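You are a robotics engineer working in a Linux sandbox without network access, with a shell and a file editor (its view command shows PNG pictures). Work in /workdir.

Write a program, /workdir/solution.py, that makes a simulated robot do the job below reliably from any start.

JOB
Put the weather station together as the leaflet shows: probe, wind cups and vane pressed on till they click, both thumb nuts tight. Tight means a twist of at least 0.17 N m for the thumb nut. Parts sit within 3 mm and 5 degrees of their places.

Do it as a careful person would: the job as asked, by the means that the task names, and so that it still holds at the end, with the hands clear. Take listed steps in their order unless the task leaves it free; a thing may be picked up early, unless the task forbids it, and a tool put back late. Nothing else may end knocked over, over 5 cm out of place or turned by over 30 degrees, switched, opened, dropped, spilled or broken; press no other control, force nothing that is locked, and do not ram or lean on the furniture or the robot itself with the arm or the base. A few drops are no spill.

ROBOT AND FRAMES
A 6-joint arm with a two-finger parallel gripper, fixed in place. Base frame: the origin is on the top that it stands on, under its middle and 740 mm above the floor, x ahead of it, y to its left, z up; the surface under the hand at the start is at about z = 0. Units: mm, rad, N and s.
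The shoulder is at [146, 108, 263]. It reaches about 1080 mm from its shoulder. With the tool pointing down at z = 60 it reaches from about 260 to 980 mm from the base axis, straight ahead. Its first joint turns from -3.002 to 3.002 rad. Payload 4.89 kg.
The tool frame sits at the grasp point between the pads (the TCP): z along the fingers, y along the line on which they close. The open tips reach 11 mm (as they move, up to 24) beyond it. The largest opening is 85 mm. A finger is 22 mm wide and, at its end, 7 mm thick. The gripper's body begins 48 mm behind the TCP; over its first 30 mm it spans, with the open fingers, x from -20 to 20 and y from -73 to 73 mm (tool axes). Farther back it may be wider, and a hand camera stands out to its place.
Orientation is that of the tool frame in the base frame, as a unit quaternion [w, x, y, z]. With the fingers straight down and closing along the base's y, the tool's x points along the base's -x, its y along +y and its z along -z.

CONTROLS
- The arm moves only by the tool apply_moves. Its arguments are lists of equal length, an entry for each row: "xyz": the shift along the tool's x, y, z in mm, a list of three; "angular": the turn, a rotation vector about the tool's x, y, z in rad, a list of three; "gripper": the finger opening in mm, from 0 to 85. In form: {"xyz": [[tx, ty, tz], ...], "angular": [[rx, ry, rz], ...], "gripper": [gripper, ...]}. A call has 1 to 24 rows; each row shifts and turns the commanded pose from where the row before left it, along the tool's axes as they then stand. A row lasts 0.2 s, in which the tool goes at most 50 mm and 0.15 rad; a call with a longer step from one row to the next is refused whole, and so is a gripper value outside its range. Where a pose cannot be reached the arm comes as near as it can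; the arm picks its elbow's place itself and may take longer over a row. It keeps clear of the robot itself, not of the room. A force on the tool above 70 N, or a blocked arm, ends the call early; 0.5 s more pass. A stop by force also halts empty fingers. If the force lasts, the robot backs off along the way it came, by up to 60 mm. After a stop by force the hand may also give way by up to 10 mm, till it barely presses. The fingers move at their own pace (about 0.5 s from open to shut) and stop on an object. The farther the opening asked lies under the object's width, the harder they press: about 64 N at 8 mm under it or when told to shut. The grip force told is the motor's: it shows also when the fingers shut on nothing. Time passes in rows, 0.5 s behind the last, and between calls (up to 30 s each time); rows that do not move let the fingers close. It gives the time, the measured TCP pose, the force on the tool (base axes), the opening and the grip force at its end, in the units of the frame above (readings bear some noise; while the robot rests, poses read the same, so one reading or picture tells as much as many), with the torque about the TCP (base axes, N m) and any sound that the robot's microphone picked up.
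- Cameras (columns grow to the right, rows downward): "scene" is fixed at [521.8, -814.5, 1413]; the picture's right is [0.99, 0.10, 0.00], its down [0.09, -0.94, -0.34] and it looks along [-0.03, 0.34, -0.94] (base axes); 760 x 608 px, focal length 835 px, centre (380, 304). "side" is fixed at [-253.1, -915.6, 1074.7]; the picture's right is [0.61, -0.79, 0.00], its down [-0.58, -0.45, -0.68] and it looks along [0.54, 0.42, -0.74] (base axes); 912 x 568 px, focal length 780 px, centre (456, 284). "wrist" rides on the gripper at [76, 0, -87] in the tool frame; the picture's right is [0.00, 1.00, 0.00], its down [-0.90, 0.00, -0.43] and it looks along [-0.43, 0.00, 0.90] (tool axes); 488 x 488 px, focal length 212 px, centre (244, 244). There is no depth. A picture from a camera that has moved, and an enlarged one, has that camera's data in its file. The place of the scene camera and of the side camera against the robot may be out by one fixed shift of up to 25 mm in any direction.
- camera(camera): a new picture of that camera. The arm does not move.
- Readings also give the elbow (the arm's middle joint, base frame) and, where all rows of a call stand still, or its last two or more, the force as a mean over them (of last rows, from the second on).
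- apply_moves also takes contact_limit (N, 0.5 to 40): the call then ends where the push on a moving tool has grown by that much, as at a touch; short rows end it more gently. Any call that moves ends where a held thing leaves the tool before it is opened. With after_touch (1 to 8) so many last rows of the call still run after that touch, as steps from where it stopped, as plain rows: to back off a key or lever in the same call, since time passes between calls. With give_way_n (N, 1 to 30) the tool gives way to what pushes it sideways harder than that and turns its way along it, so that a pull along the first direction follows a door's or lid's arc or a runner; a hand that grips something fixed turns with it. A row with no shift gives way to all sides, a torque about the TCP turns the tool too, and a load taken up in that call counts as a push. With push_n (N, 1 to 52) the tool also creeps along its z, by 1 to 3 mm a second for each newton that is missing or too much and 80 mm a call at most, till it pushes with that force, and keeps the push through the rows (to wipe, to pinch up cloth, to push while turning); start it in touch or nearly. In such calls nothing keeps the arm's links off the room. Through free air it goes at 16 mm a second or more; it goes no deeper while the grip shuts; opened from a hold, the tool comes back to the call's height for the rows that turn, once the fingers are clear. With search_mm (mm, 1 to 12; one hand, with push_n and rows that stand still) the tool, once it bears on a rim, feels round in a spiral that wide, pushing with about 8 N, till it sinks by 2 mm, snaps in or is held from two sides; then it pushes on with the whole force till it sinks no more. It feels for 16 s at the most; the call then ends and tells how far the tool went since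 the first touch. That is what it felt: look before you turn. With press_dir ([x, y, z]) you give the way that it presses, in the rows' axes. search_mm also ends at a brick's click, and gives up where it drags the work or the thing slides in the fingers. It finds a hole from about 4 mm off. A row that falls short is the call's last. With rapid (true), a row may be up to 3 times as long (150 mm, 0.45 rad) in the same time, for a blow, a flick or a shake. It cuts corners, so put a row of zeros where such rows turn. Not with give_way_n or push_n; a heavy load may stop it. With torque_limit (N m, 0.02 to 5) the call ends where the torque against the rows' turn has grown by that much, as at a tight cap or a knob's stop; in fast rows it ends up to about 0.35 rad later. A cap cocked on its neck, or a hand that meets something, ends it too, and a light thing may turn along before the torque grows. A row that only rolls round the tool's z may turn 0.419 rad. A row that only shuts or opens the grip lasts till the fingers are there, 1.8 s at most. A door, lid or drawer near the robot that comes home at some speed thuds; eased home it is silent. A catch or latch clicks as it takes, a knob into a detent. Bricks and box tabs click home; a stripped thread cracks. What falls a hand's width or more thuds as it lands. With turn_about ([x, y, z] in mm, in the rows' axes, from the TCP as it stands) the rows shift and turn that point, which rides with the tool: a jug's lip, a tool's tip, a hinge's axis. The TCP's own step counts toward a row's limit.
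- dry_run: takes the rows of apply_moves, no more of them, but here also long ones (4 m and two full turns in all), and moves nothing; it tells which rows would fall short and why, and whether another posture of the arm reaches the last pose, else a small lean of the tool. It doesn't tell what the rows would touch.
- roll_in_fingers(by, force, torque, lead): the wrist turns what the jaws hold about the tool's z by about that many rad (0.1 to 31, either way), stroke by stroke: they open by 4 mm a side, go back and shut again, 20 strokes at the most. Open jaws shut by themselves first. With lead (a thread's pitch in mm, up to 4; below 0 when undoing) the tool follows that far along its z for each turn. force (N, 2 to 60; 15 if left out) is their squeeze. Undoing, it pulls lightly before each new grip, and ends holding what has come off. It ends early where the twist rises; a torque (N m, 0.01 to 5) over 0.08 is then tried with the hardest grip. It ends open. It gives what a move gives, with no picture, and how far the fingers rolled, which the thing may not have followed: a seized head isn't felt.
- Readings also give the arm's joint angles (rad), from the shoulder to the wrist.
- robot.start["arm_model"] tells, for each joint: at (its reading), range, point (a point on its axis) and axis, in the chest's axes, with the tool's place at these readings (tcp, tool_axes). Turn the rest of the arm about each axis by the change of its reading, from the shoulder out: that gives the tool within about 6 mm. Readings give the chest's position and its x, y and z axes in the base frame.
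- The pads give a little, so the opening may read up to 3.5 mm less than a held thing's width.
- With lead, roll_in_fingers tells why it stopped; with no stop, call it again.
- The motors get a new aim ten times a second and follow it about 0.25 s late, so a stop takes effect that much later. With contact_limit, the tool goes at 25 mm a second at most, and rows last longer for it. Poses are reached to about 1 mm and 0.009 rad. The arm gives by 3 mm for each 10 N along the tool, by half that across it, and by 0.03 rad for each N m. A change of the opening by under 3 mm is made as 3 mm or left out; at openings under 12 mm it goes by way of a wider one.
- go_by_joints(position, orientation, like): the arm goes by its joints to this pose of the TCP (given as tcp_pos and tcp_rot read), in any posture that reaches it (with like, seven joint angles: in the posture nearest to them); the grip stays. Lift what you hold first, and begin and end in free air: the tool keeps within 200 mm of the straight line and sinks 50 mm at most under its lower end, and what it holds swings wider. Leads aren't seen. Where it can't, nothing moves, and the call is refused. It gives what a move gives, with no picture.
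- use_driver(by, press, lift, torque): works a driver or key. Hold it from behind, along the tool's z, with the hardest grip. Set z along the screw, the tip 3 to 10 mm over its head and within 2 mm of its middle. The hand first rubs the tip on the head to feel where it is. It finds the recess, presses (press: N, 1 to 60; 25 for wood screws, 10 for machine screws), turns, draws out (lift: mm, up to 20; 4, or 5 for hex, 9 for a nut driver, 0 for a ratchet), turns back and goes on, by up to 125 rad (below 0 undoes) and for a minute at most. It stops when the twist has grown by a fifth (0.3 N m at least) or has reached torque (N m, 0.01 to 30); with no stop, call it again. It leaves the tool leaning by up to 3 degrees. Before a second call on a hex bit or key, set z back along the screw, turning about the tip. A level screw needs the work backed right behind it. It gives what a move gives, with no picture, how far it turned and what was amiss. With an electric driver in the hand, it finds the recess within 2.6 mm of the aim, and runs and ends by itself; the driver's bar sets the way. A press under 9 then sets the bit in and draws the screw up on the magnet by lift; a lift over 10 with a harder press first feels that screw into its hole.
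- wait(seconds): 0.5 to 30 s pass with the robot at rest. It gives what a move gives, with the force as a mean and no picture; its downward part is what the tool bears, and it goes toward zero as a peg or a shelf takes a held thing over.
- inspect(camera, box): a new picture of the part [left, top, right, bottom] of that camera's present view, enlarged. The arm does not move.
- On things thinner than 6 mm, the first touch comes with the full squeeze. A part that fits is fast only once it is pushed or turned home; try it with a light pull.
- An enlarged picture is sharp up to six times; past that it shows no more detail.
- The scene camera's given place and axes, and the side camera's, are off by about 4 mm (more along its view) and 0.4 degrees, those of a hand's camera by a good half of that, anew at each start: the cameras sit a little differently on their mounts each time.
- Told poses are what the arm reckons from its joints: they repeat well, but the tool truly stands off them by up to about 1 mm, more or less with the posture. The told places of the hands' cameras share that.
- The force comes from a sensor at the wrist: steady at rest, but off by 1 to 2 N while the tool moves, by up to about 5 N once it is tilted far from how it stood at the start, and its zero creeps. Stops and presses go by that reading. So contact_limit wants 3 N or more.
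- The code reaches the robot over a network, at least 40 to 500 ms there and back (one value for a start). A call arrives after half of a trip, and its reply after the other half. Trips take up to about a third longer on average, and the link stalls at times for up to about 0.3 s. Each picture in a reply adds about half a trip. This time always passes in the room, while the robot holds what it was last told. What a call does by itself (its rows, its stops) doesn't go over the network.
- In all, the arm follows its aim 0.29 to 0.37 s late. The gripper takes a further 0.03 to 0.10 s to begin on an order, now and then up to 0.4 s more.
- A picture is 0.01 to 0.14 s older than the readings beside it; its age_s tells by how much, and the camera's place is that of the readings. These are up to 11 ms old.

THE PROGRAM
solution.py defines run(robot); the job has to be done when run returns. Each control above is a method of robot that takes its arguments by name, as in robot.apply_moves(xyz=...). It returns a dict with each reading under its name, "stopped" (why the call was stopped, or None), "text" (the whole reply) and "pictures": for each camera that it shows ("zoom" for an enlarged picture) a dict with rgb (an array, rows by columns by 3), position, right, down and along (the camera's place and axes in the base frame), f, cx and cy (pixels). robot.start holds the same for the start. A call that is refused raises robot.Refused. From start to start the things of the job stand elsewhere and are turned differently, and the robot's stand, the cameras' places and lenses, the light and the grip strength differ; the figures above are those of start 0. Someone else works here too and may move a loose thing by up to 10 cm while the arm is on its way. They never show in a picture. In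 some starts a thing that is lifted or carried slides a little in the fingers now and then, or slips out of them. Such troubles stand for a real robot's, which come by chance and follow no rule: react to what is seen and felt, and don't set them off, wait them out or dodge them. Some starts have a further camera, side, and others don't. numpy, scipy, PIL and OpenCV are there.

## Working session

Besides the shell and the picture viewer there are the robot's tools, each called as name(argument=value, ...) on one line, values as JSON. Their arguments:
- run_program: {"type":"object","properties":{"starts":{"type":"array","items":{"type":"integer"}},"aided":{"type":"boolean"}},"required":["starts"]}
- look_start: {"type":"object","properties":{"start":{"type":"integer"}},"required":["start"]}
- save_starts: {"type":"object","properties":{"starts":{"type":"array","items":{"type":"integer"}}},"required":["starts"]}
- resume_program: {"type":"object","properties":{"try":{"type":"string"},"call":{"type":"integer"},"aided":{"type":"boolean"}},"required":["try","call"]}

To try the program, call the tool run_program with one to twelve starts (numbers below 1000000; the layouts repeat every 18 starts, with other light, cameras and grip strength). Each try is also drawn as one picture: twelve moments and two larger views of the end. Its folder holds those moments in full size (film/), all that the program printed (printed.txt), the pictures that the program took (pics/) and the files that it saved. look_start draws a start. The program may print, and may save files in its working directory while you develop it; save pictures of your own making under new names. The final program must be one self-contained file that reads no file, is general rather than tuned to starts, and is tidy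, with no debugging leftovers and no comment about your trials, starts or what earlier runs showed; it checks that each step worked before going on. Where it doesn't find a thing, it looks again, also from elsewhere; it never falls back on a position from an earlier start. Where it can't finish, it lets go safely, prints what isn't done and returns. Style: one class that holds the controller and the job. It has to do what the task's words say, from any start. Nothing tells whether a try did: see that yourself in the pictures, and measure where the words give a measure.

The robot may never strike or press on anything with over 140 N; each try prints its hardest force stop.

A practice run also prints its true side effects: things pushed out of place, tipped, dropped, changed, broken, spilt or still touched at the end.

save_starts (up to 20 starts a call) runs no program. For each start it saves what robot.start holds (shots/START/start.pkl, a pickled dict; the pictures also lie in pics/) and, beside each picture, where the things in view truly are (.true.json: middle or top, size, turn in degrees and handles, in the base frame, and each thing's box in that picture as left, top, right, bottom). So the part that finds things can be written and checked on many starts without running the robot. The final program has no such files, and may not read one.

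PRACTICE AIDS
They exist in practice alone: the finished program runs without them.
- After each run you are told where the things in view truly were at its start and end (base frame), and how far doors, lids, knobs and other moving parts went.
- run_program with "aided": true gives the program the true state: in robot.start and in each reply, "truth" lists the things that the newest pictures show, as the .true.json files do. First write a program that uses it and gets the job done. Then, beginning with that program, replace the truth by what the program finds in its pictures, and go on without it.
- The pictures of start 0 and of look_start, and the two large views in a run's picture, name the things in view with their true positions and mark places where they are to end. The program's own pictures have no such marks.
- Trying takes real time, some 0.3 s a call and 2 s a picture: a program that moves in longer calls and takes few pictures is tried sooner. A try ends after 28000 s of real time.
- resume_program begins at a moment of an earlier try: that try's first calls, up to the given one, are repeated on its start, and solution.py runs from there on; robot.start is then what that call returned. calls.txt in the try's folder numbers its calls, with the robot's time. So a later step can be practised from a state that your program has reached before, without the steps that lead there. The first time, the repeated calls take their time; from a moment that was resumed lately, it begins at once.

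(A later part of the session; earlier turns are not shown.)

```bash
cd /workdir && sed -n 640,930p dev/src/60_ctrl.py
```

```text
            spot = self.station.frame @ pose((x, y, 0))
            if gap > -10 and len(chosen) < 9 and all(apart(spot, other) > 75 for _, other in chosen):
                chosen.append((cost, spot))
        return [(spot @ spin(Z, turn) @ centred(model, rest), cost + extra)
                for (cost, spot), (rest, extra), turn in product(chosen, rests, np.arange(12) * PI / 6)]

    def put_down(self, step):
        """Lays the held thing on the table, if possible so that it can be taken on from there."""
        solids, righted = self.obstacles(), self.parking(step.kind, as_fallen=False)
        goals = [(raised(tool, 25), cost + 3 * (PI - lean_of(tool)) ** 2) for frame, cost in self.parking(step.kind)
                 if PI - lean_of(tool := self.holding_at(frame)) < MOST_SLANT]

        def roomy(goal):
            return self.room([joints_for(raised(goal, -25)), joints_for(backed(goal, 25))], self.width + 10, solids) > -.5

        def handy(goal):
            thing = thing_at(step.kind, raised(goal, -25) @ self.held.frame)
            if not roomy(goal):
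                return False
            if lean_of(thing.frame) > 2:
                return self.plan(thing, righted, 0)
            return abs(lean_of(thing.frame) - LEANING) < .1 or self.plan(thing, self.seats(step), step.rise)

        if not (self.travel_to_any(goals, handy) or self.travel_to_any(goals, roomy)):
            raise RuntimeError(f"there is nowhere to put the {step.kind} down")
        self.send(raised(self.tool, -29), contact_limit=4)
        self.things.append(self.let_go())

    # ------------------------------------------------------------ fitting things

    def seats(self, step):
        """The poses in which a part may be set on its place, with a cost for each; the vane may be turned later."""
        period = PARTS[step.kind].period
        turns = np.arange(0, 2 * PI - .01, period if 0 < period < 2 * PI else PI / 6)
        return [(self.station.frame @ step.seat @ spin(Z, turn), 2 * (period == 2 * PI and turn > 0)) for turn in turns]

    def check_station(self, step, seat):
        """Measures the station afresh round a place, with the held thing carried above or beside it."""
        hover = self.holding_at(raised(self.station.frame @ seat, step.rise + 25))
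        mark = step.seat[:3, 3] + Z * step.rise

        def merit(tool):
            hiders = placed(tool, hand_shape(self.width) + shape_of(self.held)) + shape_of(*self.built()[1:])
            seen = visible_edges(altered(self.lenses["wrist"], frame=tool @ self.mount, hiders=hiders),
                                 PARTS["station"].shape, self.station.frame)
            return (seen.scale * np.exp(-norm(seen.points - mark) / 40)).sum() * unit(seen.eye - mark)[2] ** 4

        vantages = [pose(shift) @ hover for shift in (0 * X, *COMPASS[::2] * 40, *COMPASS[1::2] * 80 + Z * 20)]
        points = mark + np.array(list(product((-50, 50), (-45, 45), (-30, 0))))
        for vantage in islice(filter(self.travel, sorted(vantages, key=merit, reverse=True)), 2):
            if self.measure(self.station, [self.look("wrist", carry(self.station.frame, points))], 2.5, turning=False):
                return
        raise RuntimeError("the station is not to be seen where it was")

    def set_on(self, step, seat):
        """Lowers the held thing onto its place by touch; where it catches at the entry, tries round about."""
        for attempt, offset in enumerate(((0, 0), (0, 0), (1, 0), (-1, 0), (0, 1), (0, -1), (2, 0), (-2, 0))):
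            if attempt < 2:
                self.check_station(step, seat)
            sideways = unit(self.holding_at(self.station.frame @ seat)[:3, 1] * (1, 1, 0))
            frame = pose(.9 * (offset[0] * np.cross(sideways, Z) + offset[1] * sideways)) @ self.station.frame @ seat
            if not self.travel(self.holding_at(raised(frame, step.rise + 15))):
                self.mishaps.append(self.holding_at(frame))
                raise RuntimeError(f"there is no free way to the place of the {step.name}")
            self.measure_held()
            above = self.holding_at(raised(frame, step.rise + 3))
            if not self.send(above, contact_limit=5):
                self.settle(above)
                stop = step.rest - 1.5 if step.fastening == "click" else -4
                self.send(raised(self.tool, stop - step.rise - 3), contact_limit=7)
            if (inverse(frame) @ self.held_thing().frame)[2, 3] < step.rest + 2:
                return
            self.send(raised(above, 12), contact_limit=15)
        raise RuntimeError(f"the {step.name} would not go on")

    @staticmethod
    def turned_off(step, frame):
        """Whether a part that is to be pressed home points the wrong way in this pose on the station."""
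        period = PARTS[step.kind].period
        return step.fastening == "click" and period > 0 and abs(wrap(yaw_of(frame), period)) > .045

    def push_down(self, step, sideways=0 * X):
        """Pushes a part down in small steps, along a line `sideways` off the tool; tells whether it clicked."""
        self.clicked, start, unloaded, ordered = False, self.tool, self.force, 0 * X
        with suppress(RuntimeError):
            while not (self.clicked or ordered[2] < -36 or norm(self.force - unloaded) > PRESS_FORCE
                       or (start - self.tool)[2, 3] > step.rest + 4):
                shift = (sideways * (ordered[2] < -3) + (start - self.tool)[:3, 3]) * (1, 1, 0) - 2 * Z
                ordered = ordered + shift
                self.send(*[pose(shift) @ self.tool] * 2)
            self.send(*[pose(sideways + (self.tool - start)[2, 3] * Z - ordered) @ self.tool] * 2)
        return self.clicked

    def leave_on(self, step, seat, home=False):
        """Records that a part now rests on the station, or has been pressed home there."""
        part = thing_at(step.kind, raised(seat, 0 if home else step.rest))
        self.fitted.append(altered(part, fast=home or not step.fastening, tries=0))

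    def bring(self, step, thing):
        """Takes a part to its place and leaves it there; where it lies awkwardly, only moves it somewhere better."""
        if plan := self.plan(thing, self.seats(step), step.rise):
            seat = inverse(self.station.frame) @ plan.target
            self.pick(thing, plan)
            self.set_on(step, seat)
            self.leave_on(step, seat, home=step.kind == "probe" and self.push_down(step))
            self.let_go()
        elif plan := self.plan(thing, self.parking(thing.kind), 0):
            self.pick(thing, plan)
            self.put_down(step)
        elif not (self.make_way(step, thing) or self.drag(thing)):
            self.uncover(thing)

    def check_part(self, step):
        """Looks at the part last set on the station and notes how it is turned; forgets it if it is not there."""
        for distance in (190, 230, 170):
            thing = self.built()[-1]
            starts = [(thing.frame @ pose(turn=lean), 0) for lean in (SOCKET_PLAY if step.kind == "probe" else [0 * X])]
            if self.look_down_at(middle_of(thing), distance) and self.measure_among(
                    thing, [self.look_closely(thing)], starts, 1.2 if step.kind == "probe" else 2):
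                record = self.fitted[-1]
                record.frame = record.frame @ spin(Z, yaw_of(inverse(self.station.frame @ record.frame) @ thing.frame))
                return thing
            self.mishaps.append(self.tool)
        self.fitted.pop()
        self.note_fall(thing)
        raise RuntimeError(f"the {thing.kind} is not on the station")

    def hover_over(self, step, height, opening):
        """Takes the upright hand to a part's place, with the tips of these fingers `height` above its seat."""
        goal = self.station.frame @ step.seat @ pose(Z * (height + tip_reach(opening)))
        self.set_fingers(opening)
        if not self.travel_to_any((goal @ spin(Z, turn) @ pose(Z * 25) @ DOWN, 0) for turn in np.arange(12) * PI / 6):
            raise RuntimeError(f"there is no free way to the {step.name}")
        goal = goal @ spin(Z, yaw_of(inverse(goal) @ self.tool @ DOWN)) @ DOWN
        if self.send(goal, contact_limit=6):
            raise RuntimeError(f"the fingers met something above the {step.name}")
        self.settle(goal)
        return goal

    def feel_top(self, step):
        """Touches a part's top with the shut fingers and tells how far it stands off its seat."""
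        margin = step.rest + 6
        above = self.hover_over(step, PARTS[step.kind].top + margin, 0)
        self.send(backed(above, -margin - 4), contact_limit=3)
        return margin - apart(self.tool, above)

    def press_home(self, step, thing):
        """Presses on a part with the shut fingers until it clicks, drawing its top back on the way if it leans."""
        if self.feel_top(step) < -2.5:
            self.fitted.pop()
            self.note_fall(thing)
            raise RuntimeError(f"the {step.name} is not on the station")
        clicked = self.push_down(step, -thing.frame[:3, 2] * (1, 1, 0) * PARTS[step.kind].top)
        self.send(raised(self.tool, 12))
        if not clicked and self.feel_top(step) > step.rest / 2:
            raise RuntimeError(f"the {step.name} did not click")
        self.send(backed(self.tool, 25))

    def tighten(self, step):
        """Runs the nut down its rod until the twist reaches the torque, and feels that it is seated."""
        opening, height = PARTS["nut"].width + 10, self.fitted[-1].frame[2, 3] - step.seat[2, 3]
        above = self.hover_over(step, 24, opening)
        for _ in range(4):
            goal = backed(above, max(height + 3.5, 5) - 24)
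            if self.send(pose(goal[:3, 3] - self.tool[:3, 3]) @ self.tool, contact_limit=6):
                raise RuntimeError(f"the fingers met something at the {step.name}")
            self.settle(pose(goal[:3, 3] - self.tool[:3, 3]) @ self.tool)
            reply = self.note(self.robot.roll_in_fingers(by=31 if height > 3 else 16, force=15, torque=NUT_TORQUE,
                                                         lead=THREAD_PITCH))
            height -= reply["fingers rolled"] / (2 * PI) * THREAD_PITCH
            if reply["stopped"]:
                break
        self.send(backed(self.tool, APPROACH))
        height = self.feel_top(step)
        self.send(backed(self.tool, 25))
        self.fitted[-1].frame = raised(step.seat, max(height, 0))
        if "torque" not in str(reply["stopped"]) or height > 1.5:
            raise RuntimeError(f"the {step.name} did not come tight")

    # ------------------------------------------------------------ the job

    def relocate_station(self):
        """Makes sure that the station stands where it stood, and else measures it anew."""
        if not self.look_down_at(middle_of(self.station), 400):
            raise RuntimeError("there is no free way to the station")
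        seen, known = altered(self.station), self.station.frame
        if self.measure(seen, [self.look()], 4) and norm(carry(seen.frame - known, [X * SPEED_X, X * VANE_X])).max() < 4:
            return
        for found in detect(self.look(), ["station"], middle_of(seen), 200, lambda frame: frame[:3, 0] @ known[:3, 0] > .5)[:1]:
            self.station.frame = raised(found.frame, known[2, 3])
            if not self.measure(self.station, [self.look()], 6):
                self.station.frame = known
        self.calibrate()

    def recover(self, step):
        """Gets the hand clear and empty, and makes sure of where the station is."""
        self.send(*[self.tool] * 3)
        if self.held and self.width < PARTS[self.held.kind].width - 4.5:
            lost, self.held = self.held_thing(), None
            self.note_fall(lost)
            place = inverse(self.station.frame @ step.seat) @ lost.frame
            if norm(place[:2, 3]) < 4 and len(self.fitted) == self.done:
                self.leave_on(step, step.seat @ spin(Z, yaw_of(place)))
        if not self.held:
            self.set_fingers(min(WIDE_OPEN, self.width + 6))
            self.send(backed(self.tool, 25), contact_limit=20)
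        self.send(raised(self.tool, np.clip(190 - self.tool[2, 3], 0, 110)), contact_limit=20)
        self.relocate_station()
        if self.held:
            self.put_down(step)

    def advance(self, step):
        """Does what is next for a step of the leaflet; tells whether the step is now seen to be done."""
        if len(self.fitted) == self.done:
            if not self.leaflet_measured:
                self.check_leaflet()
            self.bring(step, self.find(step.kind))
            return False
        thing, record = self.check_part(step), self.fitted[-1]
        if self.turned_off(step, record.frame) and not record.fast:
            self.fitted.pop()
            self.things.append(thing)
            self.bring(step, thing)
        elif not record.fast or lean_of(thing.frame) > MOST_LEAN[min(record.tries, 2)]:
            record.tries += 1
            if step.fastening == "click":
                self.press_home(step, thing)
            else:
                self.tighten(step)
            record.frame, record.fast = raised(record.frame, (step.seat - record.frame)[2, 3]), True
        elif norm(self.station_shift) > STATION_SHIFT + 1:
            self.slide_station(-self.station_shift)
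        else:
            return True
        return False

    def fit(self, step):
        """Carries out one step of the leaflet, in as many rounds as it takes."""
        self.mishaps, self.leads, errors, troubled = [], [], [], False
        for _ in range(30):
            try:
                if troubled:
                    self.recover(step)
                troubled = False
                if self.advance(step):
                    return
            except self.troubles as error:
                print(f"{step.name}: {error}")
                self.mishaps.append(self.tool)
                errors.append(str(error))
                troubled = True
                if errors.count(str(error)) > 3:
                    break
        raise RuntimeError(f"the {step.name} could not be fitted")

    def stand_down(self):
        """Sets down what the fingers hold on whatever is below it, and lifts the hand clear."""
        if self.held:
            self.send(raised(self.tool, -self.tool[2, 3]), contact_limit=4)
            self.let_go()
        self.send(raised(self.tool, max(0, 250 - self.tool[2, 3])), contact_limit=15)

    def put_leaflet_back(self):
        for _ in range(3):
            with suppress(*self.troubles):
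                self.sparing_leaflet = False
                self.check_leaflet()
                self.sparing_leaflet = shoulder_gap(self.joints[:1], shape_of(self.leaflet)) > 0
                return self.slide_leaflet(self.leaflet_home)
        print("Not done: the leaflet is not back in its place.")

    def work(self):
        try:
            self.prepare()
            for step in STEPS[self.done:]:
                self.fit(step)
                self.done += 1
            print("The weather station is assembled.")
        except self.troubles as error:
            print(f"Stopped: {error}. Not done: {', '.join(step.name for step in STEPS[self.done:])}.")
        with suppress(*self.troubles):
            self.stand_down()
        if self.leaflet_home is not None:
            self.put_leaflet_back()


def run(robot):
    Assembler(robot).work()
```

```bash
cd /workdir && cat dev/src/50_plan.py dev/src/25_arm.py
```

```text
# ---------------------------------------------------------------- ways of taking and viewing things

def grasps(thing, floor, firm):
    """The tool poses from which the fingers can take a thing where it lies, with a cost for each.

    The pads reach past the axis of a lying thing; for a firm grasp they reach well past it.
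    """
    model, lying = PARTS[thing.kind], lean_of(thing.frame) > 1
    sides, degrees = np.arange(24) * PI / 12, [0, 6, 12, 18, 25, 32]
    if lean_of(thing.frame) > 2:
        sides, degrees = sides[::2], [125, 132, 139, 146, 156, 168, 180]
    elif lying:
        sides, degrees = np.arange(48) * PI / 24, [30, 37, 44, 51, 58, 75, 90, 105, 125, 135]
    if model.period == PI:
        sides = (PI / 2, -PI / 2)
    tips = [(x, y * (model.width / 2 + 12), tip_reach(model.width)) for x in (-11, 11) for y in (-1, 1)]
    for side, lean in product(sides, np.unique(wrap(np.radians([*degrees, *np.negative(degrees)])).round(4))):
        tool = thing.frame @ pose(Z * model.pinch, Z * side) @ spin(Y, lean) @ DOWN
        tool = backed(tool, tip_reach(model.width) - model.bite)
        slant, roll = PI - lean_of(tool), abs(tool[2, 1])
        if slant > 1 or roll > .52:
            continue
        up = unit(Z - tool[2, 1] * tool[:3, 1])
        tool = pose(up * max(0, floor + 1.2 - carry(tool, tips)[:, 2].min()) / up[2]) @ tool
        depth = ((carry(thing.frame, Z * model.pinch) - carry(tool, tips)) @ up).max()
        if lying and depth > (3.5 if firm else 1):
            yield tool, 2 * roll + slant ** 2 + max(0, 6 - depth) / 2
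        elif not lying and carry(inverse(thing.frame) @ tool, tips)[:, 2].min() < model.pinch + 5:
            yield tool, 2 * roll + 6 * slant ** 2


def landings(thing, floor):
    """The poses in which a fallen thing may lie, on any side, level or propped up, with a handicap for the latter."""
    model, frames = PARTS[thing.kind], [thing.frame]
    for rest in model.rests + model.falls:
        spot = pose(np.append(middle_of(thing)[:2], floor), Z * (yaw_of(thing.frame) - yaw_of(rest)))
        if abs(rest[2, 2]) > .9:
            leans = np.array([0 * X, X * .12, X * -.12, X * .25, X * -.25, Y * .25, Y * -.25, Y * .5, Y * -.5])
            frames += [grounded(model, spot @ centred(model, rest) @ pose(turn=lean), floor) for lean in leans]
        else:
            frames += [spot @ spin(Z, k * PI / 6) @ centred(model, rest) for k in range(1 if model.period else 12)]
    return [(frame, .12 * askew(frame)) for frame in frames]


def fingertip_poses(point):
    """Tool poses in which the lowest edge of the shut fingers touches a point, with a cost for each."""
    outward = unit((point - SHOULDER) * (1, 1, 0))
    for lean, quarter in product(np.arange(-4, 5) * .2, range(4)):
        facing = spin(np.cross(outward, Z), lean) @ spin(Z, np.arctan2(outward[1], outward[0]) + quarter * PI / 2) @ DOWN
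        tips = carry(facing, list(product((-11, 11), (-7, 7), [tip_reach(0)])))
        yield pose(point - tips[tips[:, 2] < tips[:, 2].min() + .1].mean(0)) @ facing, 3 * abs(lean)


def facing_point(facing, target, distance):
    """The tool pose, turned as `facing`, whose camera sees the target from this distance, clear of the fingers."""
    return pose(target - carry(facing @ CAMERA, unit(np.array([0, -.32, 1])) * distance)) @ facing


def viewpoints(target, distance):
    """Tool poses from which the hand camera looks down at a point, with a cost for each."""
    across = np.cross(unit((target - SHOULDER) * (1, 1, 0)), Z)
    for lean in [across * angle for angle in (0, .25, -.25, .5, -.5, .75)] + [*COMPASS * .8]:
        for yaw in np.arange(12) * PI / 6:
            yield facing_point(pose(turn=lean) @ spin(Z, yaw) @ DOWN, target, distance), 4 * norm(lean)


def lifted(tool, height, outward):
    """The joints for this pose raised to a height and moved outward, or as near to that as the arm reaches."""
    way = unit((tool[:3, 3] - SHOULDER) * (1, 1, 0))
    for shift in (0, -40, 40, -80, 80, -130, 130, -200, -280, -400):
        joints = joints_for(pose(way * (outward + shift) + Z * max(0, height - tool[2, 3])) @ tool)
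        if joints is not None and joints[1] > -.38:
            return joints
    return None


def detours(start, goal, load):
    """Lists of stops, as joint angles, on ways from one tool pose to another; those that keep a load low come first."""
    if load and norm((goal - start)[:2, 3]) > 170:
        climb = np.diff([carry(tool @ load.frame, PARTS[load.kind].points)[:, 2].min() for tool in (start, goal)])[0]
        for beside in sorted((pose(way * 130) @ goal for way in COMPASS), key=lambda tool: apart(tool, start))[:6 * (climb > 50)]:
            yield [joints_for(raised(beside, -climb)), joints_for(beside)]
    for outward, height in product((0, 130, -130), (0, 130, 180, 230, 290, 350, 430)):
        yield [lifted(start, height, outward), lifted(goal, height, outward)]


def sweep(stops):
    """Joint angles in small steps along straight lines in joint space, pausing at each stop."""
    path = [stops[0]]
    for start, end in zip(stops, stops[1:]):
        if np.abs(end - start).max() > .008:
            count = max(np.abs(end - start).max() / .11, apart(links(start)[-1], links(end)[-1]) / 32)
            path += [*np.linspace(start, end, int(count) + 2)[1:], end]
    return path + [stops[-1]]


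def strain(joints):
    """A cost for postures near the ends of the arm's reach or of its joints' ranges."""
    if joints is None or abs(joints[4] - PI / 2) > 1.25 or joints[1] < -.38:
        return 99
    return 3 * max(0, .5 - joints[2]) + 8 * max(0, -.05 - joints[1]) + .04 * joints[5] ** 2 + 2 * max(0, abs(joints[5]) - 2.7)


def remoteness(point):
    """A cost for places far from the middle of the arm's reach."""
    return abs(norm((point - SHOULDER)[:2]) - 600) / 100


def aside(leaflet):
    """The way along the leaflet that leads away from the robot."""
    return leaflet.frame[:3, 0] * np.sign(leaflet.frame[:3, 0] @ (leaflet.frame[:3, 3] - SHOULDER))


def crowding(gap):
    """A cost for passing things closely."""
    return 99 if gap < 1.5 else .15 * max(0, 8 - gap) + .6 * max(0, 4 - gap)


# ---------------------------------------------------------------- the robot

SHOULDER = np.array([60., 0, 263])
JOINT_LOW = np.array([-2.967, -1.658, .035, -1.152, -2.967, -3.054])
JOINT_HIGH = np.array([2.967, 1.955, 2.81, 4.765, 2.967, 3.054])
DOWN = spin(Y, PI)
CAMERA = pose((76, 0, -87)) @ spin(Y, -.445) @ spin(Z, PI / 2)
STAND = [solid((0, 108), 8, half=(139, 170), at=(19, -45, 0)), solid((100, 330), (80, 62), at=X * 60),
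         solid((100, 1000), 50, at=(-90, -172, 0))]


def links(joints):
    """The frames of the arm's links, the tool's last."""
    upper = pose(SHOULDER, Z * joints[0]) @ spin(Y, joints[1])
    fore = upper @ pose(Z * 425, Y * joints[2])
    wrist = fore @ pose((0, 134, 392), -Y * joints[3])
    hand = wrist @ pose(X * 100, -X * (joints[4] - PI / 2))
    return upper, fore, wrist, hand, hand @ pose(Z * -242, Y * PI) @ spin(Z, joints[5])


def joints_for(tool):
    """The joint angles that give this pose in the working posture, or None."""
    centre = tool[:3, 3] - 242 * tool[:3, 2] - SHOULDER
    if norm(centre[:2]) < 180:
        return None
    swing = np.arctan2(centre[1], centre[0]) - np.arcsin(134 / norm(centre[:2]))
    back = spin(Z, -swing)
    along, centre = carry(back, tool[:3, 2]), carry(back, centre)
    pitch = np.arctan2(-along[0], -along[2])
    ahead, up = centre[0] - 100 * np.cos(pitch), centre[2] + 100 * np.sin(pitch)
    bend = (ahead ** 2 + up ** 2 - 425 ** 2 - 392 ** 2) / (2 * 425 * 392)
    if abs(bend) > np.cos(.16):
        return None
    elbow = np.arccos(bend)
    lift = np.arctan2(ahead, up) - np.arctan2(392 * np.sin(elbow), 425 + 392 * bend)
    joints = np.array([swing, lift, elbow, lift + elbow - pitch, PI / 2 - np.arcsin(along[1]), 0])
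    joints[5] = yaw_of(inverse(links(joints)[-1]) @ tool)
    return joints if (joints > JOINT_LOW + .05).all() and (joints < JOINT_HIGH - .05).all() else None


def tip_reach(opening):
    """How far the finger tips stand beyond the TCP."""
    return 24.1 - 13 * (abs(opening - 10) / 75) ** 2.3


def balls(start, end, radius, count):
    return np.c_[np.linspace(start, end, count), np.linspace(*np.broadcast_to(radius, 2), count)]


def moved(frame, spheres):
    return np.c_[carry(frame, spheres[:, :3]), spheres[:, 3]]


def linkage(opening):
    """The half gap and the tips' height, and where a finger's knuckle and crank joints stand, in the tool frame."""
    gap, tip = opening / 2, tip_reach(opening)
    return gap, tip, np.array([0, gap + 25.7, tip - 51]), np.array([0, 56 + gap / 7, -64 - gap / 1.85])


def hand_shape(opening):
    """The fingers and the palm as solids in the tool frame: what hides things from the hand camera."""
    gap, tip, knuckle, crank = linkage(opening)
    half = [solid((tip - 38, tip), 0, half=(11, 3.8), at=Y * (gap + 3.8)),
            solid((tip - 40, tip - 9), 0, half=(7.5, 3), at=Y * (gap + 10)),
            bar((0, gap + 8, tip - 38), (0, 15, -85), 0, half=(19.5, 8)),
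            bar((0, gap + 10, tip - 34), knuckle, 0, half=(14, 8)), bar(knuckle - (0, 3, -7), crank, 0, half=(14, 8))]
    return half + placed(spin(Z, PI), half) + [solid((-100, -62), 0, half=(30, 40))]


@lru_cache
def hand_balls(opening):
    """Balls (x, y, z, radius) that fill the fingers, the gripper's body and the camera, in the tool frame."""
    gap, tip, knuckle, crank = linkage(opening)
    half = [balls((x, gap + 3.5, tip - 3), (x, gap + 5, tip - 36), (3.6, 5), 8) for x in (-8, 0, 8)]
    half += [balls((x, gap + 9, tip - 13), (x, gap + 10, tip - 34), 4.5, 5) for x in (-3, 3)]
    half += [balls((x, gap + 10, tip - 41), knuckle + X * x, 8.5, 4) for x in (-6, 6)]
    half += [balls((x, gap + 7.7, tip - 44.5), (x, 13.2, -77.5), 8, 6) for x in (-13, 0, 13)]
    half += [balls(knuckle, crank, 10.5, 5), balls(crank, (0, 25, -72), (11, 24), 3), balls((0, 10, -70), (0, 10, -70), 24, 1)]
    if opening < 20:
        half += [balls((x, 0, tip - 12), (x, 0, -60), 8, 9) for x in (-6, 6)]
    half = np.vstack(half)
    return np.vstack([half, half * (1, -1, 1, 1), balls(Z * -105, Z * -150, 45, 3),
                      balls((-40, 0, -104), (-40, 0, -84), 23, 2), balls((50, 0, -112), (50, 0, -112), 26, 1),
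                      balls((82, -12, -99), (82, 12, -99), 27, 3)])


def arm_balls(joints):
    """Balls that fill the arm's links beyond the shoulder, in the base frame."""
    return np.vstack([moved(link, spheres) for link, spheres in zip(links(joints), (UPPER_ARM, FOREARM, WRIST, FLANGE))])


SHOULDER_HOUSING = balls(Y * 100, Y * 158, 60, 2)
UPPER_ARM = np.vstack([balls((0, 138, 70), (0, 138, 400), 56, 12), balls((0, 147, 425), (0, 27, 425), 61, 4)])
FOREARM = balls((0, 7, 30), (0, 7, 392), 61, 13)
WRIST = np.vstack([balls(Y * -147, Y * -7, (61, 54), 6), balls(X * -20, X * 110, 54, 5)])
FLANGE = balls(Z * 25, Z * -70, (54, 47), 4)


def shoulder_gap(swings, solids):
    """The narrowest gap that the shoulder's housing leaves to these solids at these angles of the first joint."""
    return clearance(np.vstack([moved(pose(SHOULDER, Z * swing), SHOULDER_HOUSING) for swing in swings]), solids)


def clearance(spheres, solids):
    """The narrowest gap between these balls and these solids, up to 40 mm."""
    bounds = np.array([[*body.middle, body.size] for body in solids]).reshape(-1, 4)
    gaps, least = cdist(bounds[:, :3], spheres[:, :3]) - bounds[:, 3:] - spheres[:, 3], 40.
    for k in np.argsort(gaps.min(1)):
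        near = spheres[gaps[k] < least]
        if not len(near):
            break
        least = min(least, (-depth_in(solids[k], near[:, :3]) - near[:, 3]).min())
    return least
```

```bash
cd /workdir && ls runs | tail -5; ls runs/047*; ls runs/047*/* | head -40; cat dev/hooks.py dev/e6.py dev/drop2.py
```

```text
045_start163
045_start170
046_start144
047_start163
047_start170
runs/047_start163:
calls.txt
film
film.png
fit000.jpg
fit001.jpg
fit002.jpg
fit003.jpg
fit004.jpg
fit005.jpg
fit006.jpg
fit007.jpg
fit008.jpg
fit009.jpg
fit010.jpg
fit011.jpg
fit012.jpg
fit013.jpg
fit014.jpg
fit015.jpg
fit016.jpg
fit017.jpg
fit018.jpg
fit019.jpg
fit020.jpg
fit021.jpg
fit022.jpg
fit023.jpg
fit024.jpg
fit025.jpg
fit026.jpg
fit027.jpg
fit028.jpg
fit029.jpg
fit030.jpg
fit031.jpg
fit032.jpg
fit033.jpg
fit034.jpg
fit035.jpg
fit036.jpg
fit037.jpg
fit038.jpg
fit039.jpg
fit040.jpg
fit041.jpg
fit042.jpg
fit043.jpg
fit044.jpg
fit045.jpg
fit046.jpg
fit047.jpg
fit048.jpg
fit049.jpg
fit050.jpg
fit051.jpg
fit052.jpg
fit053.jpg
fit054.jpg
fit055.jpg
fit056.jpg
fit057.jpg
fit058.jpg
fit059.jpg
fit060.jpg
fit061.jpg
fit062.jpg
fit063.jpg
fit064.jpg
fit065.jpg
fit066.jpg
fit067.jpg
fit068.jpg
fit069.jpg
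fit070.jpg
fit071.jpg
fit072.jpg
fit073.jpg
fit074.jpg
fit075.jpg
fit076.jpg
fit077.jpg
fit078.jpg
fit079.jpg
fit080.jpg
fit081.jpg
fit082.jpg
fit083.jpg
fit084.jpg
fit085.jpg
fit086.jpg
fit087.jpg
fit088.jpg
fit089.jpg
fit090.jpg
fit091.jpg
fit092.jpg
fit093.jpg
fit094.jpg
fit095.jpg
fit096.jpg
fit097.jpg
fit098.jpg
fit099.jpg
fit100.jpg
fit101.jpg
fit102.jpg
fit103.jpg
fit104.jpg
fit105.jpg
fit106.jpg
fit107.jpg
fit108.jpg
fit109.jpg
fit110.jpg
fit111.jpg
fit112.jpg
fit113.jpg
fit114.jpg
fit115.jpg
fit116.jpg
fit117.jpg
fit118.jpg
fit119.jpg
fit120.jpg
fit121.jpg
fit122.jpg
fit123.jpg
fit124.jpg
fit125.jpg
fit126.jpg
fit127.jpg
fit128.jpg
fit129.jpg
fit130.jpg
fit131.jpg
fit132.jpg
fit133.jpg
fit134.jpg
fit135.jpg
fit136.jpg
fit137.jpg
fit138.jpg
fit139.jpg
fit140.jpg
fit141.jpg
fit142.jpg
fit143.jpg
fit144.jpg
fit145.jpg
fit146.jpg
fit147.jpg
fit148.jpg
fit149.jpg
fit150.jpg
fit151.jpg
fit152.jpg
fit153.jpg
fit154.jpg
fit155.jpg
fit156.jpg
fit157.jpg
fit158.jpg
fit159.jpg
fit160.jpg
fit161.jpg
fit162.jpg
fit163.jpg
fit164.jpg
fit165.jpg
fit166.jpg
fit167.jpg
fit168.jpg
fit169.jpg
fit170.jpg
fit171.jpg
fit172.jpg
fit173.jpg
fit174.jpg
fit175.jpg
fit176.jpg
fit177.jpg
fit178.jpg
log.txt
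pics
printed.txt
solution.py
state_s0.pkl
state_s1.pkl
state_s2.pkl

runs/047_start170:
calls.txt
film
film.png
fit000.jpg
fit001.jpg
fit002.jpg
fit003.jpg
fit004.jpg
fit005.jpg
fit006.jpg
fit007.jpg
fit008.jpg
fit009.jpg
fit010.jpg
fit011.jpg
fit012.jpg
fit013.jpg
fit014.jpg
fit015.jpg
fit016.jpg
fit017.jpg
fit018.jpg
fit019.jpg
fit020.jpg
fit021.jpg
fit022.jpg
fit023.jpg
fit024.jpg
fit025.jpg
fit026.jpg
fit027.jpg
fit028.jpg
fit029.jpg
fit030.jpg
fit031.jpg
fit032.jpg
fit033.jpg
fit034.jpg
fit035.jpg
fit036.jpg
fit037.jpg
fit038.jpg
fit039.jpg
fit040.jpg
fit041.jpg
fit042.jpg
fit043.jpg
fit044.jpg
fit045.jpg
fit046.jpg
fit047.jpg
fit048.jpg
fit049.jpg
fit050.jpg
fit051.jpg
fit052.jpg
fit053.jpg
fit054.jpg
fit055.jpg
fit056.jpg
fit057.jpg
fit058.jpg
fit059.jpg
fit060.jpg
fit061.jpg
fit062.jpg
fit063.jpg
fit064.jpg
fit065.jpg
fit066.jpg
fit067.jpg
fit068.jpg
fit069.jpg
fit070.jpg
fit071.jpg
fit072.jpg
fit073.jpg
fit074.jpg
fit075.jpg
fit076.jpg
fit077.jpg
fit078.jpg
fit079.jpg
fit080.jpg
fit081.jpg
fit082.jpg
fit083.jpg
fit084.jpg
fit085.jpg
fit086.jpg
fit087.jpg
fit088.jpg
fit089.jpg
fit090.jpg
fit091.jpg
fit092.jpg
fit093.jpg
fit094.jpg
fit095.jpg
fit096.jpg
fit097.jpg
fit098.jpg
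fit099.jpg
fit100.jpg
fit101.jpg
fit102.jpg
fit103.jpg
fit104.jpg
fit105.jpg
fit106.jpg
fit107.jpg
fit108.jpg
fit109.jpg
fit110.jpg
fit111.jpg
fit112.jpg
fit113.jpg
fit114.jpg
fit115.jpg
fit116.jpg
fit117.jpg
fit118.jpg
fit119.jpg
fit120.jpg
fit121.jpg
fit122.jpg
fit123.jpg
fit124.jpg
fit125.jpg
fit126.jpg
fit127.jpg
fit128.jpg
fit129.jpg
fit130.jpg
fit131.jpg
fit132.jpg
fit133.jpg
fit134.jpg
fit135.jpg
fit136.jpg
fit137.jpg
fit138.jpg
fit139.jpg
fit140.jpg
fit141.jpg
fit142.jpg
log.txt
pics
printed.txt
solution.py
state_s0.pkl
state_s1.pkl
state_s2.pkl
state_s3.pkl
runs/047_start163/calls.txt
runs/047_start163/film.png
runs/047_start163/fit000.jpg
runs/047_start163/fit001.jpg
runs/047_start163/fit002.jpg
runs/047_start163/fit003.jpg
runs/047_start163/fit004.jpg
runs/047_start163/fit005.jpg
runs/047_start163/fit006.jpg
runs/047_start163/fit007.jpg
runs/047_start163/fit008.jpg
runs/047_start163/fit009.jpg
runs/047_start163/fit010.jpg
runs/047_start163/fit011.jpg
runs/047_start163/fit012.jpg
runs/047_start163/fit013.jpg
runs/047_start163/fit014.jpg
runs/047_start163/fit015.jpg
runs/047_start163/fit016.jpg
runs/047_start163/fit017.jpg
runs/047_start163/fit018.jpg
runs/047_start163/fit019.jpg
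runs/047_start163/fit020.jpg
runs/047_start163/fit021.jpg
runs/047_start163/fit022.jpg
runs/047_start163/fit023.jpg
runs/047_start163/fit024.jpg
runs/047_start163/fit025.jpg
runs/047_start163/fit026.jpg
runs/047_start163/fit027.jpg
runs/047_start163/fit028.jpg
runs/047_start163/fit029.jpg
runs/047_start163/fit030.jpg
runs/047_start163/fit031.jpg
runs/047_start163/fit032.jpg
runs/047_start163/fit033.jpg
runs/047_start163/fit034.jpg
runs/047_start163/fit035.jpg
runs/047_start163/fit036.jpg
runs/047_start163/fit037.jpg


# ================= dev hooks
import pickle, time, os
np.set_printoptions(suppress=True)
_fit=fit_edges; _N=[0]; _LOG=[]
def fit_edges(views,solids,locate,spread,slack):
    v,share=_fit(views,solids,locate,spread,slack)
    import inspect as _i
    who=_i.stack()[1].function
    if _i.stack()[2].function=='measure_among' and len(_i.stack()[2].frame.f_locals['starts'])>1 and who=='measure': return v,share
    for view in views[:4]:
        frame,cam=locate(v,view); w=SimpleNamespace(**{**vars(view),'frame':cam})
        im=view.rgb.copy(); s=visible_edges(w,solids,frame); m=match_edges(w,solids,frame,.5)
        for p,q,wt,sc in zip(s.pixels,m.pixels,m.weight,m.scale):
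            ok=wt>.1 and norm(p-q)/sc<max(.3,1/sc)
            cv2.circle(im,tuple((p*8).astype(int)),10,(0,255,0) if ok else (255,0,255),-1,cv2.LINE_AA,3)
        cv2.putText(im,f'{_N[0]} {who} {share:.2f}',(4,16),0,.55,(255,255,0),2)
        cv2.imwrite(f'fit{_N[0]:03d}.jpg',im[...,::-1]); _N[0]+=1
    log(f'  fit{_N[0]-1} {who} {share:.2f}',np.round(v[:3],2),np.round(v[3:6],3),np.round(v[6:],3) if len(v)>6 else '')
    return v,share
def log(*a):
    with open('log.txt','a') as f: print(*a,file=f)
class Spy:
    def __init__(s,r): s._r=r; s.start=r.start; s.Refused=r.Refused; s.n=0; s.last=r.start
    def __getattr__(s,name):
        f=getattr(s._r,name)
        def g(**k):
            r=f(**k); s.n+=1; s.last=r
            if name not in('camera','inspect'):
                o={a:b for a,b in k.items() if a not in('xyz','angular','gripper')}
                if r.get('stopped') or 'heard' in r or name!='apply_moves':
                    log(f"  #{s.n} t{r.get('t')} {name} {o} z{r.get('tcp_pos')} F{r.get('ft_force')} T{r.get('torque')} w{r.get('gripper_width')} stop={str(r.get('stopped')).replace('the force on the tool changed by as much as was asked','TOUCH').split(';')[0]}",{a:b for a,b in r.items() if a not in KNOWN and not a.startswith('stopped')})
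            return r
        return g
KNOWN={'t','tcp_pos','tcp_rot','ft_force','torque','gripper_width','gripper_force','joint angles','elbow',"joints allow a turn about the tool's z of",'stopped','text','pictures','truth','chest position','chest axes'}
def truths(A,kind):
    T=A.robot.last.get('truth') or []
    if isinstance(T,dict): T=T['things']
    return [(t['centre'],t['yaw'],t['tilt']) for t in T if t['name'].split()[-1]==kind]
def keep(A,name):
    A.ncall=A.robot.n; d={k:v for k,v in vars(A).items() if k not in('robot','troubles') and not callable(v)}
    pickle.dump(d,open(f'state_{name}.pkl','wb')); log('STATE',name,'call',A.robot.n)
def begin(robot):
    if 'scene' in robot.start.get('pictures',{}) and robot.start.get('t',1)==0: return Assembler(Spy(robot)),None
    run_,name=open('/workdir/dev/resume.txt').read().split()
    A=Assembler.__new__(Assembler); vars(A).update(pickle.load(open(f'/workdir/runs/{run_}/state_{name}.pkl','rb'))); A.robot=Spy(robot); A.troubles=(RuntimeError,ValueError,robot.Refused); A.robot.n=A.ncall if hasattr(A,'ncall') else 0
    return A,name

_among=Assembler.measure_among
def measure_among(self,thing,views,starts,slack):
    ok=_among(self,thing,views,starts,slack)
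    if len(starts)>1:
        def among(): fit_edges([altered(v,hiders=v.hiders+shape_of(*[b for b in self.built() if apart(b.frame,thing.frame)>4])) for v in views],PARTS[thing.kind].shape,lambda v,seen:(thing.frame,seen.frame),(FIXED,)*3,1)
        among(); log('  among',round(thing.score,2),'lean',np.degrees(lean_of(thing.frame)).round(1))
    return ok
Assembler.measure_among=measure_among


# full job with logging; FAST skips the run-down of the nuts
FAST=True
def _wrap(name):
    f=getattr(Assembler,name)
    def g(self,*a,**k):
        t0=time.time()
        if name=='fit': keep(self,f's{self.done}')
        log(f'>{name}',*[getattr(x,'name',getattr(x,'kind',x if isinstance(x,str) else '')) for x in a],f'#{self.robot.n}')
        try: r=f(self,*a,**k)
        except Exception as e:
            log(f'!{name}',repr(e)[:200],'tcp',self.tool[:3,3].round(),'F',self.force); raise
        if name=='check_part': log('  seen',(inverse(self.station.frame)@r.frame)[:3,3].round(1),np.degrees(yaw_of(self.fitted[-1].frame)).round(1),*(['lean',np.degrees(lean_of(r.frame)).round(1),[t[2] for t in truths(self,'probe')]] if r.kind=='probe' else []),'fast',self.fitted[-1].fast)
        if name=='find': log('  at',middle_of(r).round(),'r',norm((middle_of(r)-SHOULDER)[:2]).round())
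        if name=='pick': log('  width',self.width,'lean',np.degrees(PI-lean_of(self.tool)).round())
        if name=='set_on': log('  height',(inverse(self.station.frame@a[1])@self.held_thing().frame)[:3,3].round(1))
        if name=='feel_top': log('  top',round(r,2))
        if name=='check_leaflet' and self.leaflet: log('  leaflet',self.leaflet.frame[:2,3].round(1),np.degrees(yaw_of(self.leaflet.frame)).round(1))
        if name=='prepare': log('  station',self.station.frame[:3,3].round(1),np.degrees(yaw_of(self.station.frame)).round(2),[(t.kind,middle_of(t)[:2].round().tolist(),round(float(t.score),2)) for t in self.things+[self.leaflet] if t])
        if name in('fit','prepare'): log(f'  real {time.time()-t0:.0f}')
        return r
    setattr(Assembler,name,g)
for _n in 'prepare fit find pick put_down set_on check_station press check_part press_home feel_top tighten recover survey drag uncover calibrate check_leaflet clear_shoulder slide put_leaflet_back make_way'.split():
    if hasattr(Assembler,_n): _wrap(_n)
def run(robot):
    A,at=begin(robot)
    if FAST:
        for i,s in enumerate(STEPS):
            if s.kind=='nut': STEPS[i]=altered(s,fastening=None,seat=raised(s.seat,s.rest),rest=0,rise=s.rise-s.rest)
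    if at: A.prepare=lambda:None
    try: A.work()
    except Exception:
        import traceback; log(traceback.format_exc()[-900:]); print('CRASH')
    if 'truth' in robot.start:
        A.robot.camera(camera='scene'); T=A.robot.last['truth']; T=T['things'] if isinstance(T,dict) else T
        log('TRUTH',[(t['name'].split()[-1],t['tilt']) for t in T if t['tilt']])


# dev: sets the held thing loose a little above a chosen spot of the station, once for each listed step
SPOTS={1:(150,0,60,0),2:(-70,5,60,0),5:(0,-2,128,0),6:(150,0,56,0),7:(150,0,56,0)}
_set_on=Assembler.set_on; _D=set()
def set_on(self,step,seat):
    if self.done in SPOTS and self.done not in _D:
        _D.add(self.done); x,y,z,yaw=SPOTS[self.done]
        goal=self.holding_at(self.station.frame@pose((x,y,z+12))@pose(-seat[:3,3])@seat)
        if self.travel(goal) or self.travel(raised(goal,25)) or self.travel(raised(goal,60)):
            was=self.opening
            log('DROP',self.held.kind,'at',carry(inverse(self.station.frame),middle_of(self.held_thing())).round())
            self.set_fingers(min(85,PARTS[self.held.kind].width+14)); 
            log('DROP landed',[(carry(inverse(self.station.frame),c).round(),t) for c,y,t in (self.robot.camera(camera='wrist') and truths(self,self.held.kind))])
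            self.send(backed(self.tool,40)); self.set_fingers(was)
            raise RuntimeError('DROPPED')
    return _set_on(self,step,seat)
Assembler.set_on=set_on
```

```bash
cd /workdir && grep -n "stop=" runs/047_start163/log.txt | grep -v "stop=None\|TOUCH" | cut -c1-330 | head -12; echo; grep -n -B6 -m1 "N>\|force on the tool" runs/047_start163/log.txt | cut -c1-250; echo; grep -n "did not get" runs/047_start170/log.txt | cut -c1-250; cat runs/047_start163/printed.txt | head -8 | cut -c1-300
```

```text
124:  #193 t426.5 apply_moves {} z[510.1, -716.8, 125.3] F[0.7, 1.3, 7.2] T[-0.14, 0.27, -0.02] w84.8 stop=stopped in row 10: the force on the tool passed its limit at 70 N (the readings are from after the stop) {'stops so far': '1, the hardest at 70 N'}
129:  #202 t450.2 apply_moves {} z[517.5, -735.0, 125.7] F[-1.6, -2.3, 6.5] T[-0.12, 0.25, 0.02] w85.5 stop=stopped in row 9: the force on the tool passed its limit at 82 N (the readings are from after the stop) {'stops so far': '2, the hardest at 82 N'}
138:  #216 t485.2 apply_moves {} z[528.7, -693.6, 105.5] F[4.1, 8.5, 16.6] T[-0.06, 0.51, -0.27] w82.5 stop=stopped in row 7: the force on the tool passed its limit at 73 N (the readings are from after the stop) {'stops so far': '3, the hardest at 82 N'}
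147:  #230 t522.7 apply_moves {} z[527.7, -692.7, 104.4] F[-0.5, 0.8, 8.1] T[-0.23, 0.39, -0.09] w81.5 stop=stopped in row 7: the force on the tool passed its limit at 76 N (the readings are from after the stop) {'stops so far': '4, the hardest at 82 N'}
156:  #244 t559.6 apply_moves {} z[528.8, -694.4, 106.3] F[4.6, 7.2, 13.9] T[-0.07, 0.47, -0.2] w82.5 stop=stopped in row 7: the force on the tool passed its limit at 73 N (the readings are from after the stop) {'stops so far': '5, the hardest at 82 N'}
165:  #258 t597.0 apply_moves {} z[531.0, -684.5, 97.2] F[2.5, 7.9, 18.3] T[-0.03, 0.37, -0.26] w82.5 stop=stopped in row 8: the force on the tool passed its limit at 76 N (the readings are from after the stop) {'stops so far': '6, the hardest at 82 N'}
174:  #272 t634.6 apply_moves {} z[530.5, -685.7, 102.7] F[6.0, 6.2, 14.8] T[-0.07, 0.45, -0.16] w82.0 stop=stopped in row 8: the force on the tool passed its limit at 74 N (the readings are from after the stop) {'stops so far': '7, the hardest at 82 N'}
183:  #286 t672.2 apply_moves {} z[528.7, -698.9, 107.0] F[3.8, 7.3, 14.3] T[-0.06, 0.49, -0.2] w82.5 stop=stopped in row 7: the force on the tool passed its limit at 70 N (the readings are from after the stop) {'stops so far': '8, the hardest at 82 N'}
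192:  #300 t709.7 apply_moves {} z[527.2, -693.7, 105.6] F[4.8, 4.8, 11.8] T[-0.09, 0.39, -0.13] w82.5 stop=stopped in row 7: the force on the tool passed its limit at 73 N (the readings are from after the stop) {'stops so far': '9, the hardest at 82 N'}
201:  #314 t746.0 apply_moves {} z[528.9, -689.6, 102.9] F[2.9, 9.8, 18.9] T[-0.01, 0.42, -0.29] w82.8 stop=stopped in row 8: the force on the tool passed its limit at 77 N (the readings are from after the stop) {'stops so far': '10, the hardest at 82 N'}
210:  #328 t782.8 apply_moves {} z[525.6, -695.8, 106.5] F[5.1, 7.7, 16.1] T[-0.06, 0.47, -0.21] w82.5 stop=stopped in row 7: the force on the tool passed its limit at 70 N (the readings are from after the stop) {'stops so far': '11, the hardest at 82 N'}
219:  #342 t821.0 apply_moves {} z[527.7, -693.5, 107.3] F[7.0, 4.1, 13.7] T[-0.11, 0.39, -0.08] w82.8 stop=stopped in row 7: the force on the tool passed its limit at 74 N (the readings are from after the stop) {'stops so far': '12, the hardest at 82 N'}

118-  among 0.22 lean 165.7
119-  fit60 among 0.07 [0. 0. 0.] [] 
120-  among 0.11 lean 180.0
121-  fit62 among 0.07 [0. 0. 0.] [] 
122-  among 0.08 lean 180.0
123->survey #185
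124:  #193 t426.5 apply_moves {} z[510.1, -716.8, 125.3] F[0.7, 1.3, 7.2] T[-0.14, 0.27, -0.02] w84.8 stop=stopped in row 10: the force on the tool passed its limit at 70 N (the readings are from after the stop) {'stops so far': '1, the hardest at 70

248:!find RuntimeError('the arm did not get where it was sent') tcp [225. 621. 106.] F [-22.7 -16.5  40.6]
252:!find RuntimeError('the arm did not get where it was sent') tcp [142. 705. 108.] F [ 23.3 -22.8  40.8]
256:!find RuntimeError('the arm did not get where it was sent') tcp [294. 649. 109.] F [-32.3   1.8  44.4]
260:!find RuntimeError('the arm did not get where it was sent') tcp [248. 716. 111.] F [-26.9 -10.5  46. ]
louver plate 1: DROPPED
louver plate 2: DROPPED
louver plate 2: stopped in row 10: the force on the tool passed its limit at 70 N (the readings are from after the stop); the commanded pose is now the measured one
louver plate 2: stopped in row 9: the force on the tool passed its limit at 82 N (the readings are from after the stop); the commanded pose is now the measured one
louver plate 2: stopped in row 7: the force on the tool passed its limit at 73 N (the readings are from after the stop); the commanded pose is now the measured one
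louver plate 2: stopped in row 7: the force on the tool passed its limit at 76 N (the readings are from after the stop); the commanded pose is now the measured one
louver plate 2: stopped in row 7: the force on the tool passed its limit at 73 N (the readings are from after the stop); the commanded pose is now the measured one
louver plate 2: stopped in row 8: the force on the tool passed its limit at 76 N (the readings are from after the stop); the commanded pose is now the measured one
```

View /workdir/runs/047_start163/film.png

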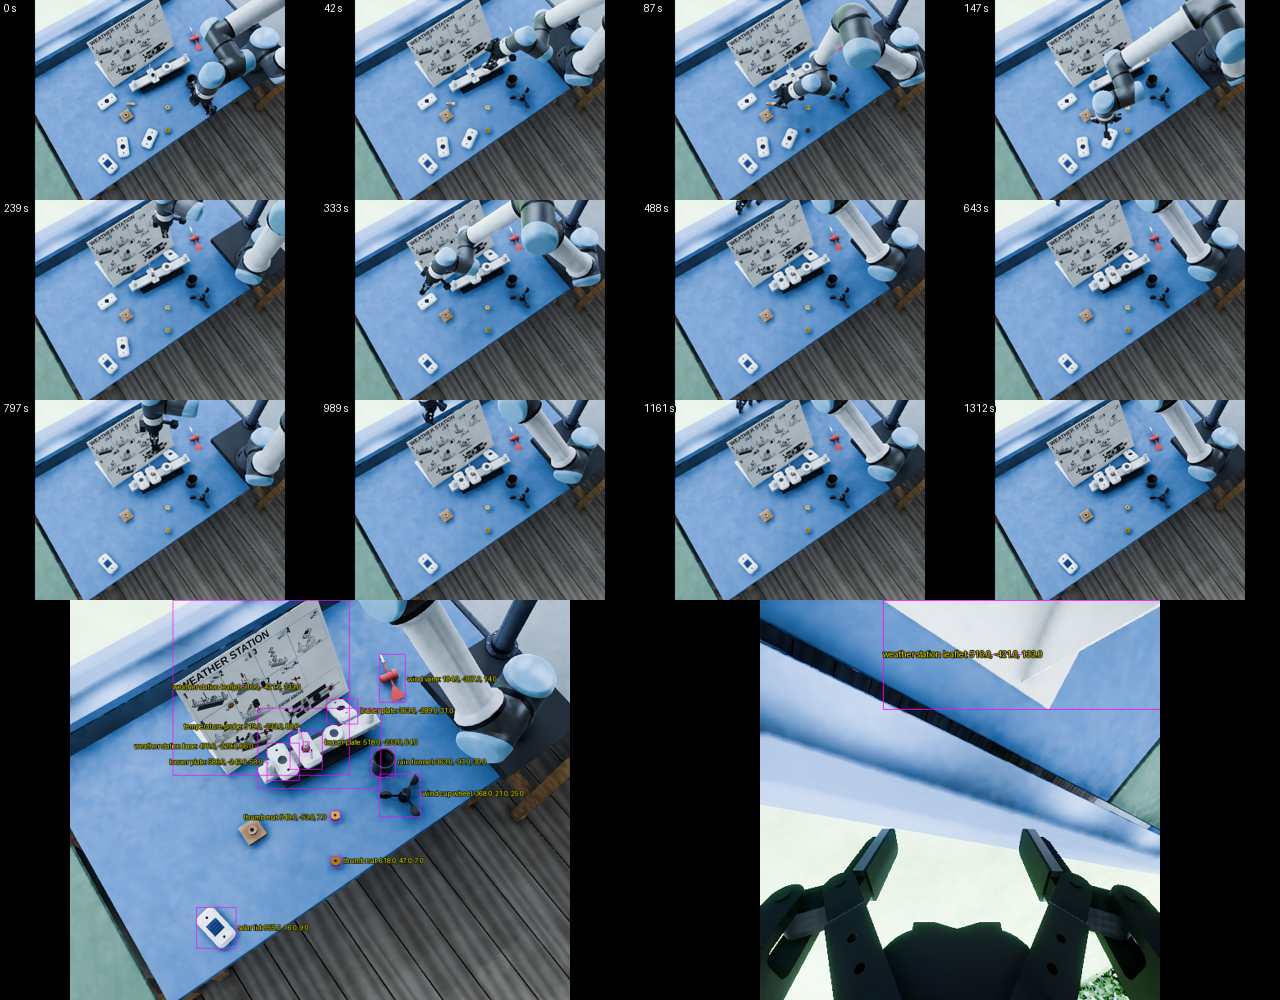

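```bash
cd /workdir && ls shots | head -40 | tr '\n' ' '; ls shots/1 shots/1/pics; cat dev/mont.py; python3 - <<'E'
import cv2,numpy as np,glob,os
ims=[]
for s in range(18):
    for t in (s,s+18,s+36):
        p=f'/workdir/shots/{t}/pics'
        f=glob.glob(p+'/*scene.png')
        if f: break
    im=cv2.resize(cv2.imread(f[0]),(420,336)); cv2.putText(im,str(s),(5,25),0,.9,(0,0,255),2); ims.append(im)
cv2.imwrite('/workdir/dev/view/a.png',np.vstack([np.hstack(ims[i:i+5]+[np.zeros_like(ims[0])]*(5-len(ims[i:i+5]))) for i in range(0,18,5)]))
E
```

```text
0 1 10 11 12 13 14 15 16 17 18 19 2 20 21 22 23 24 25 26 27 28 29 3 30 31 32 33 34 35 36 37 38 39 4 40 41 42 43 44 shots/1:
pics
start.pkl

shots/1/pics:
000_scene.json
000_scene.png
000_scene.true.json
000_side.json
000_side.png
000_side.true.json
000_wrist.json
000_wrist.png
000_wrist.true.json
import sys,pickle,numpy as np,cv2
def mont(ims,path,cols=3,size=None,labels=None):
    if size: ims=[cv2.resize(i,(size,int(size*i.shape[0]/i.shape[1])),interpolation=cv2.INTER_AREA if size<i.shape[1] else cv2.INTER_CUBIC) for i in ims]
    h=max(i.shape[0] for i in ims); w=max(i.shape[1] for i in ims)
    rows=(len(ims)+cols-1)//cols
    M=np.zeros((rows*h,min(cols,len(ims))*w,3),np.uint8)
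    for k,i in enumerate(ims):
        i=np.ascontiguousarray(i).copy()
        if labels: cv2.putText(i,str(labels[k]),(4,14),0,.5,(255,255,0),1)
        M[(k//cols)*h:(k//cols)*h+i.shape[0],(k%cols)*w:(k%cols)*w+i.shape[1]]=i
    cv2.imwrite(path,M[...,::-1])
if __name__=='__main__':
    L=pickle.load(open(sys.argv[1]+'/log.pkl','rb')); a,b=int(sys.argv[2]),int(sys.argv[3])
    idx=range(a,min(b,len(L)))
    mont([L[i]['rgb'] for i in idx],'/workdir/dev/view/a.png',int(sys.argv[4]) if len(sys.argv)>4 else 4,size=int(sys.argv[5]) if len(sys.argv)>5 else None,labels=[f"{i} {L[i]['name']}" for i in idx])
    print(len(L))
```

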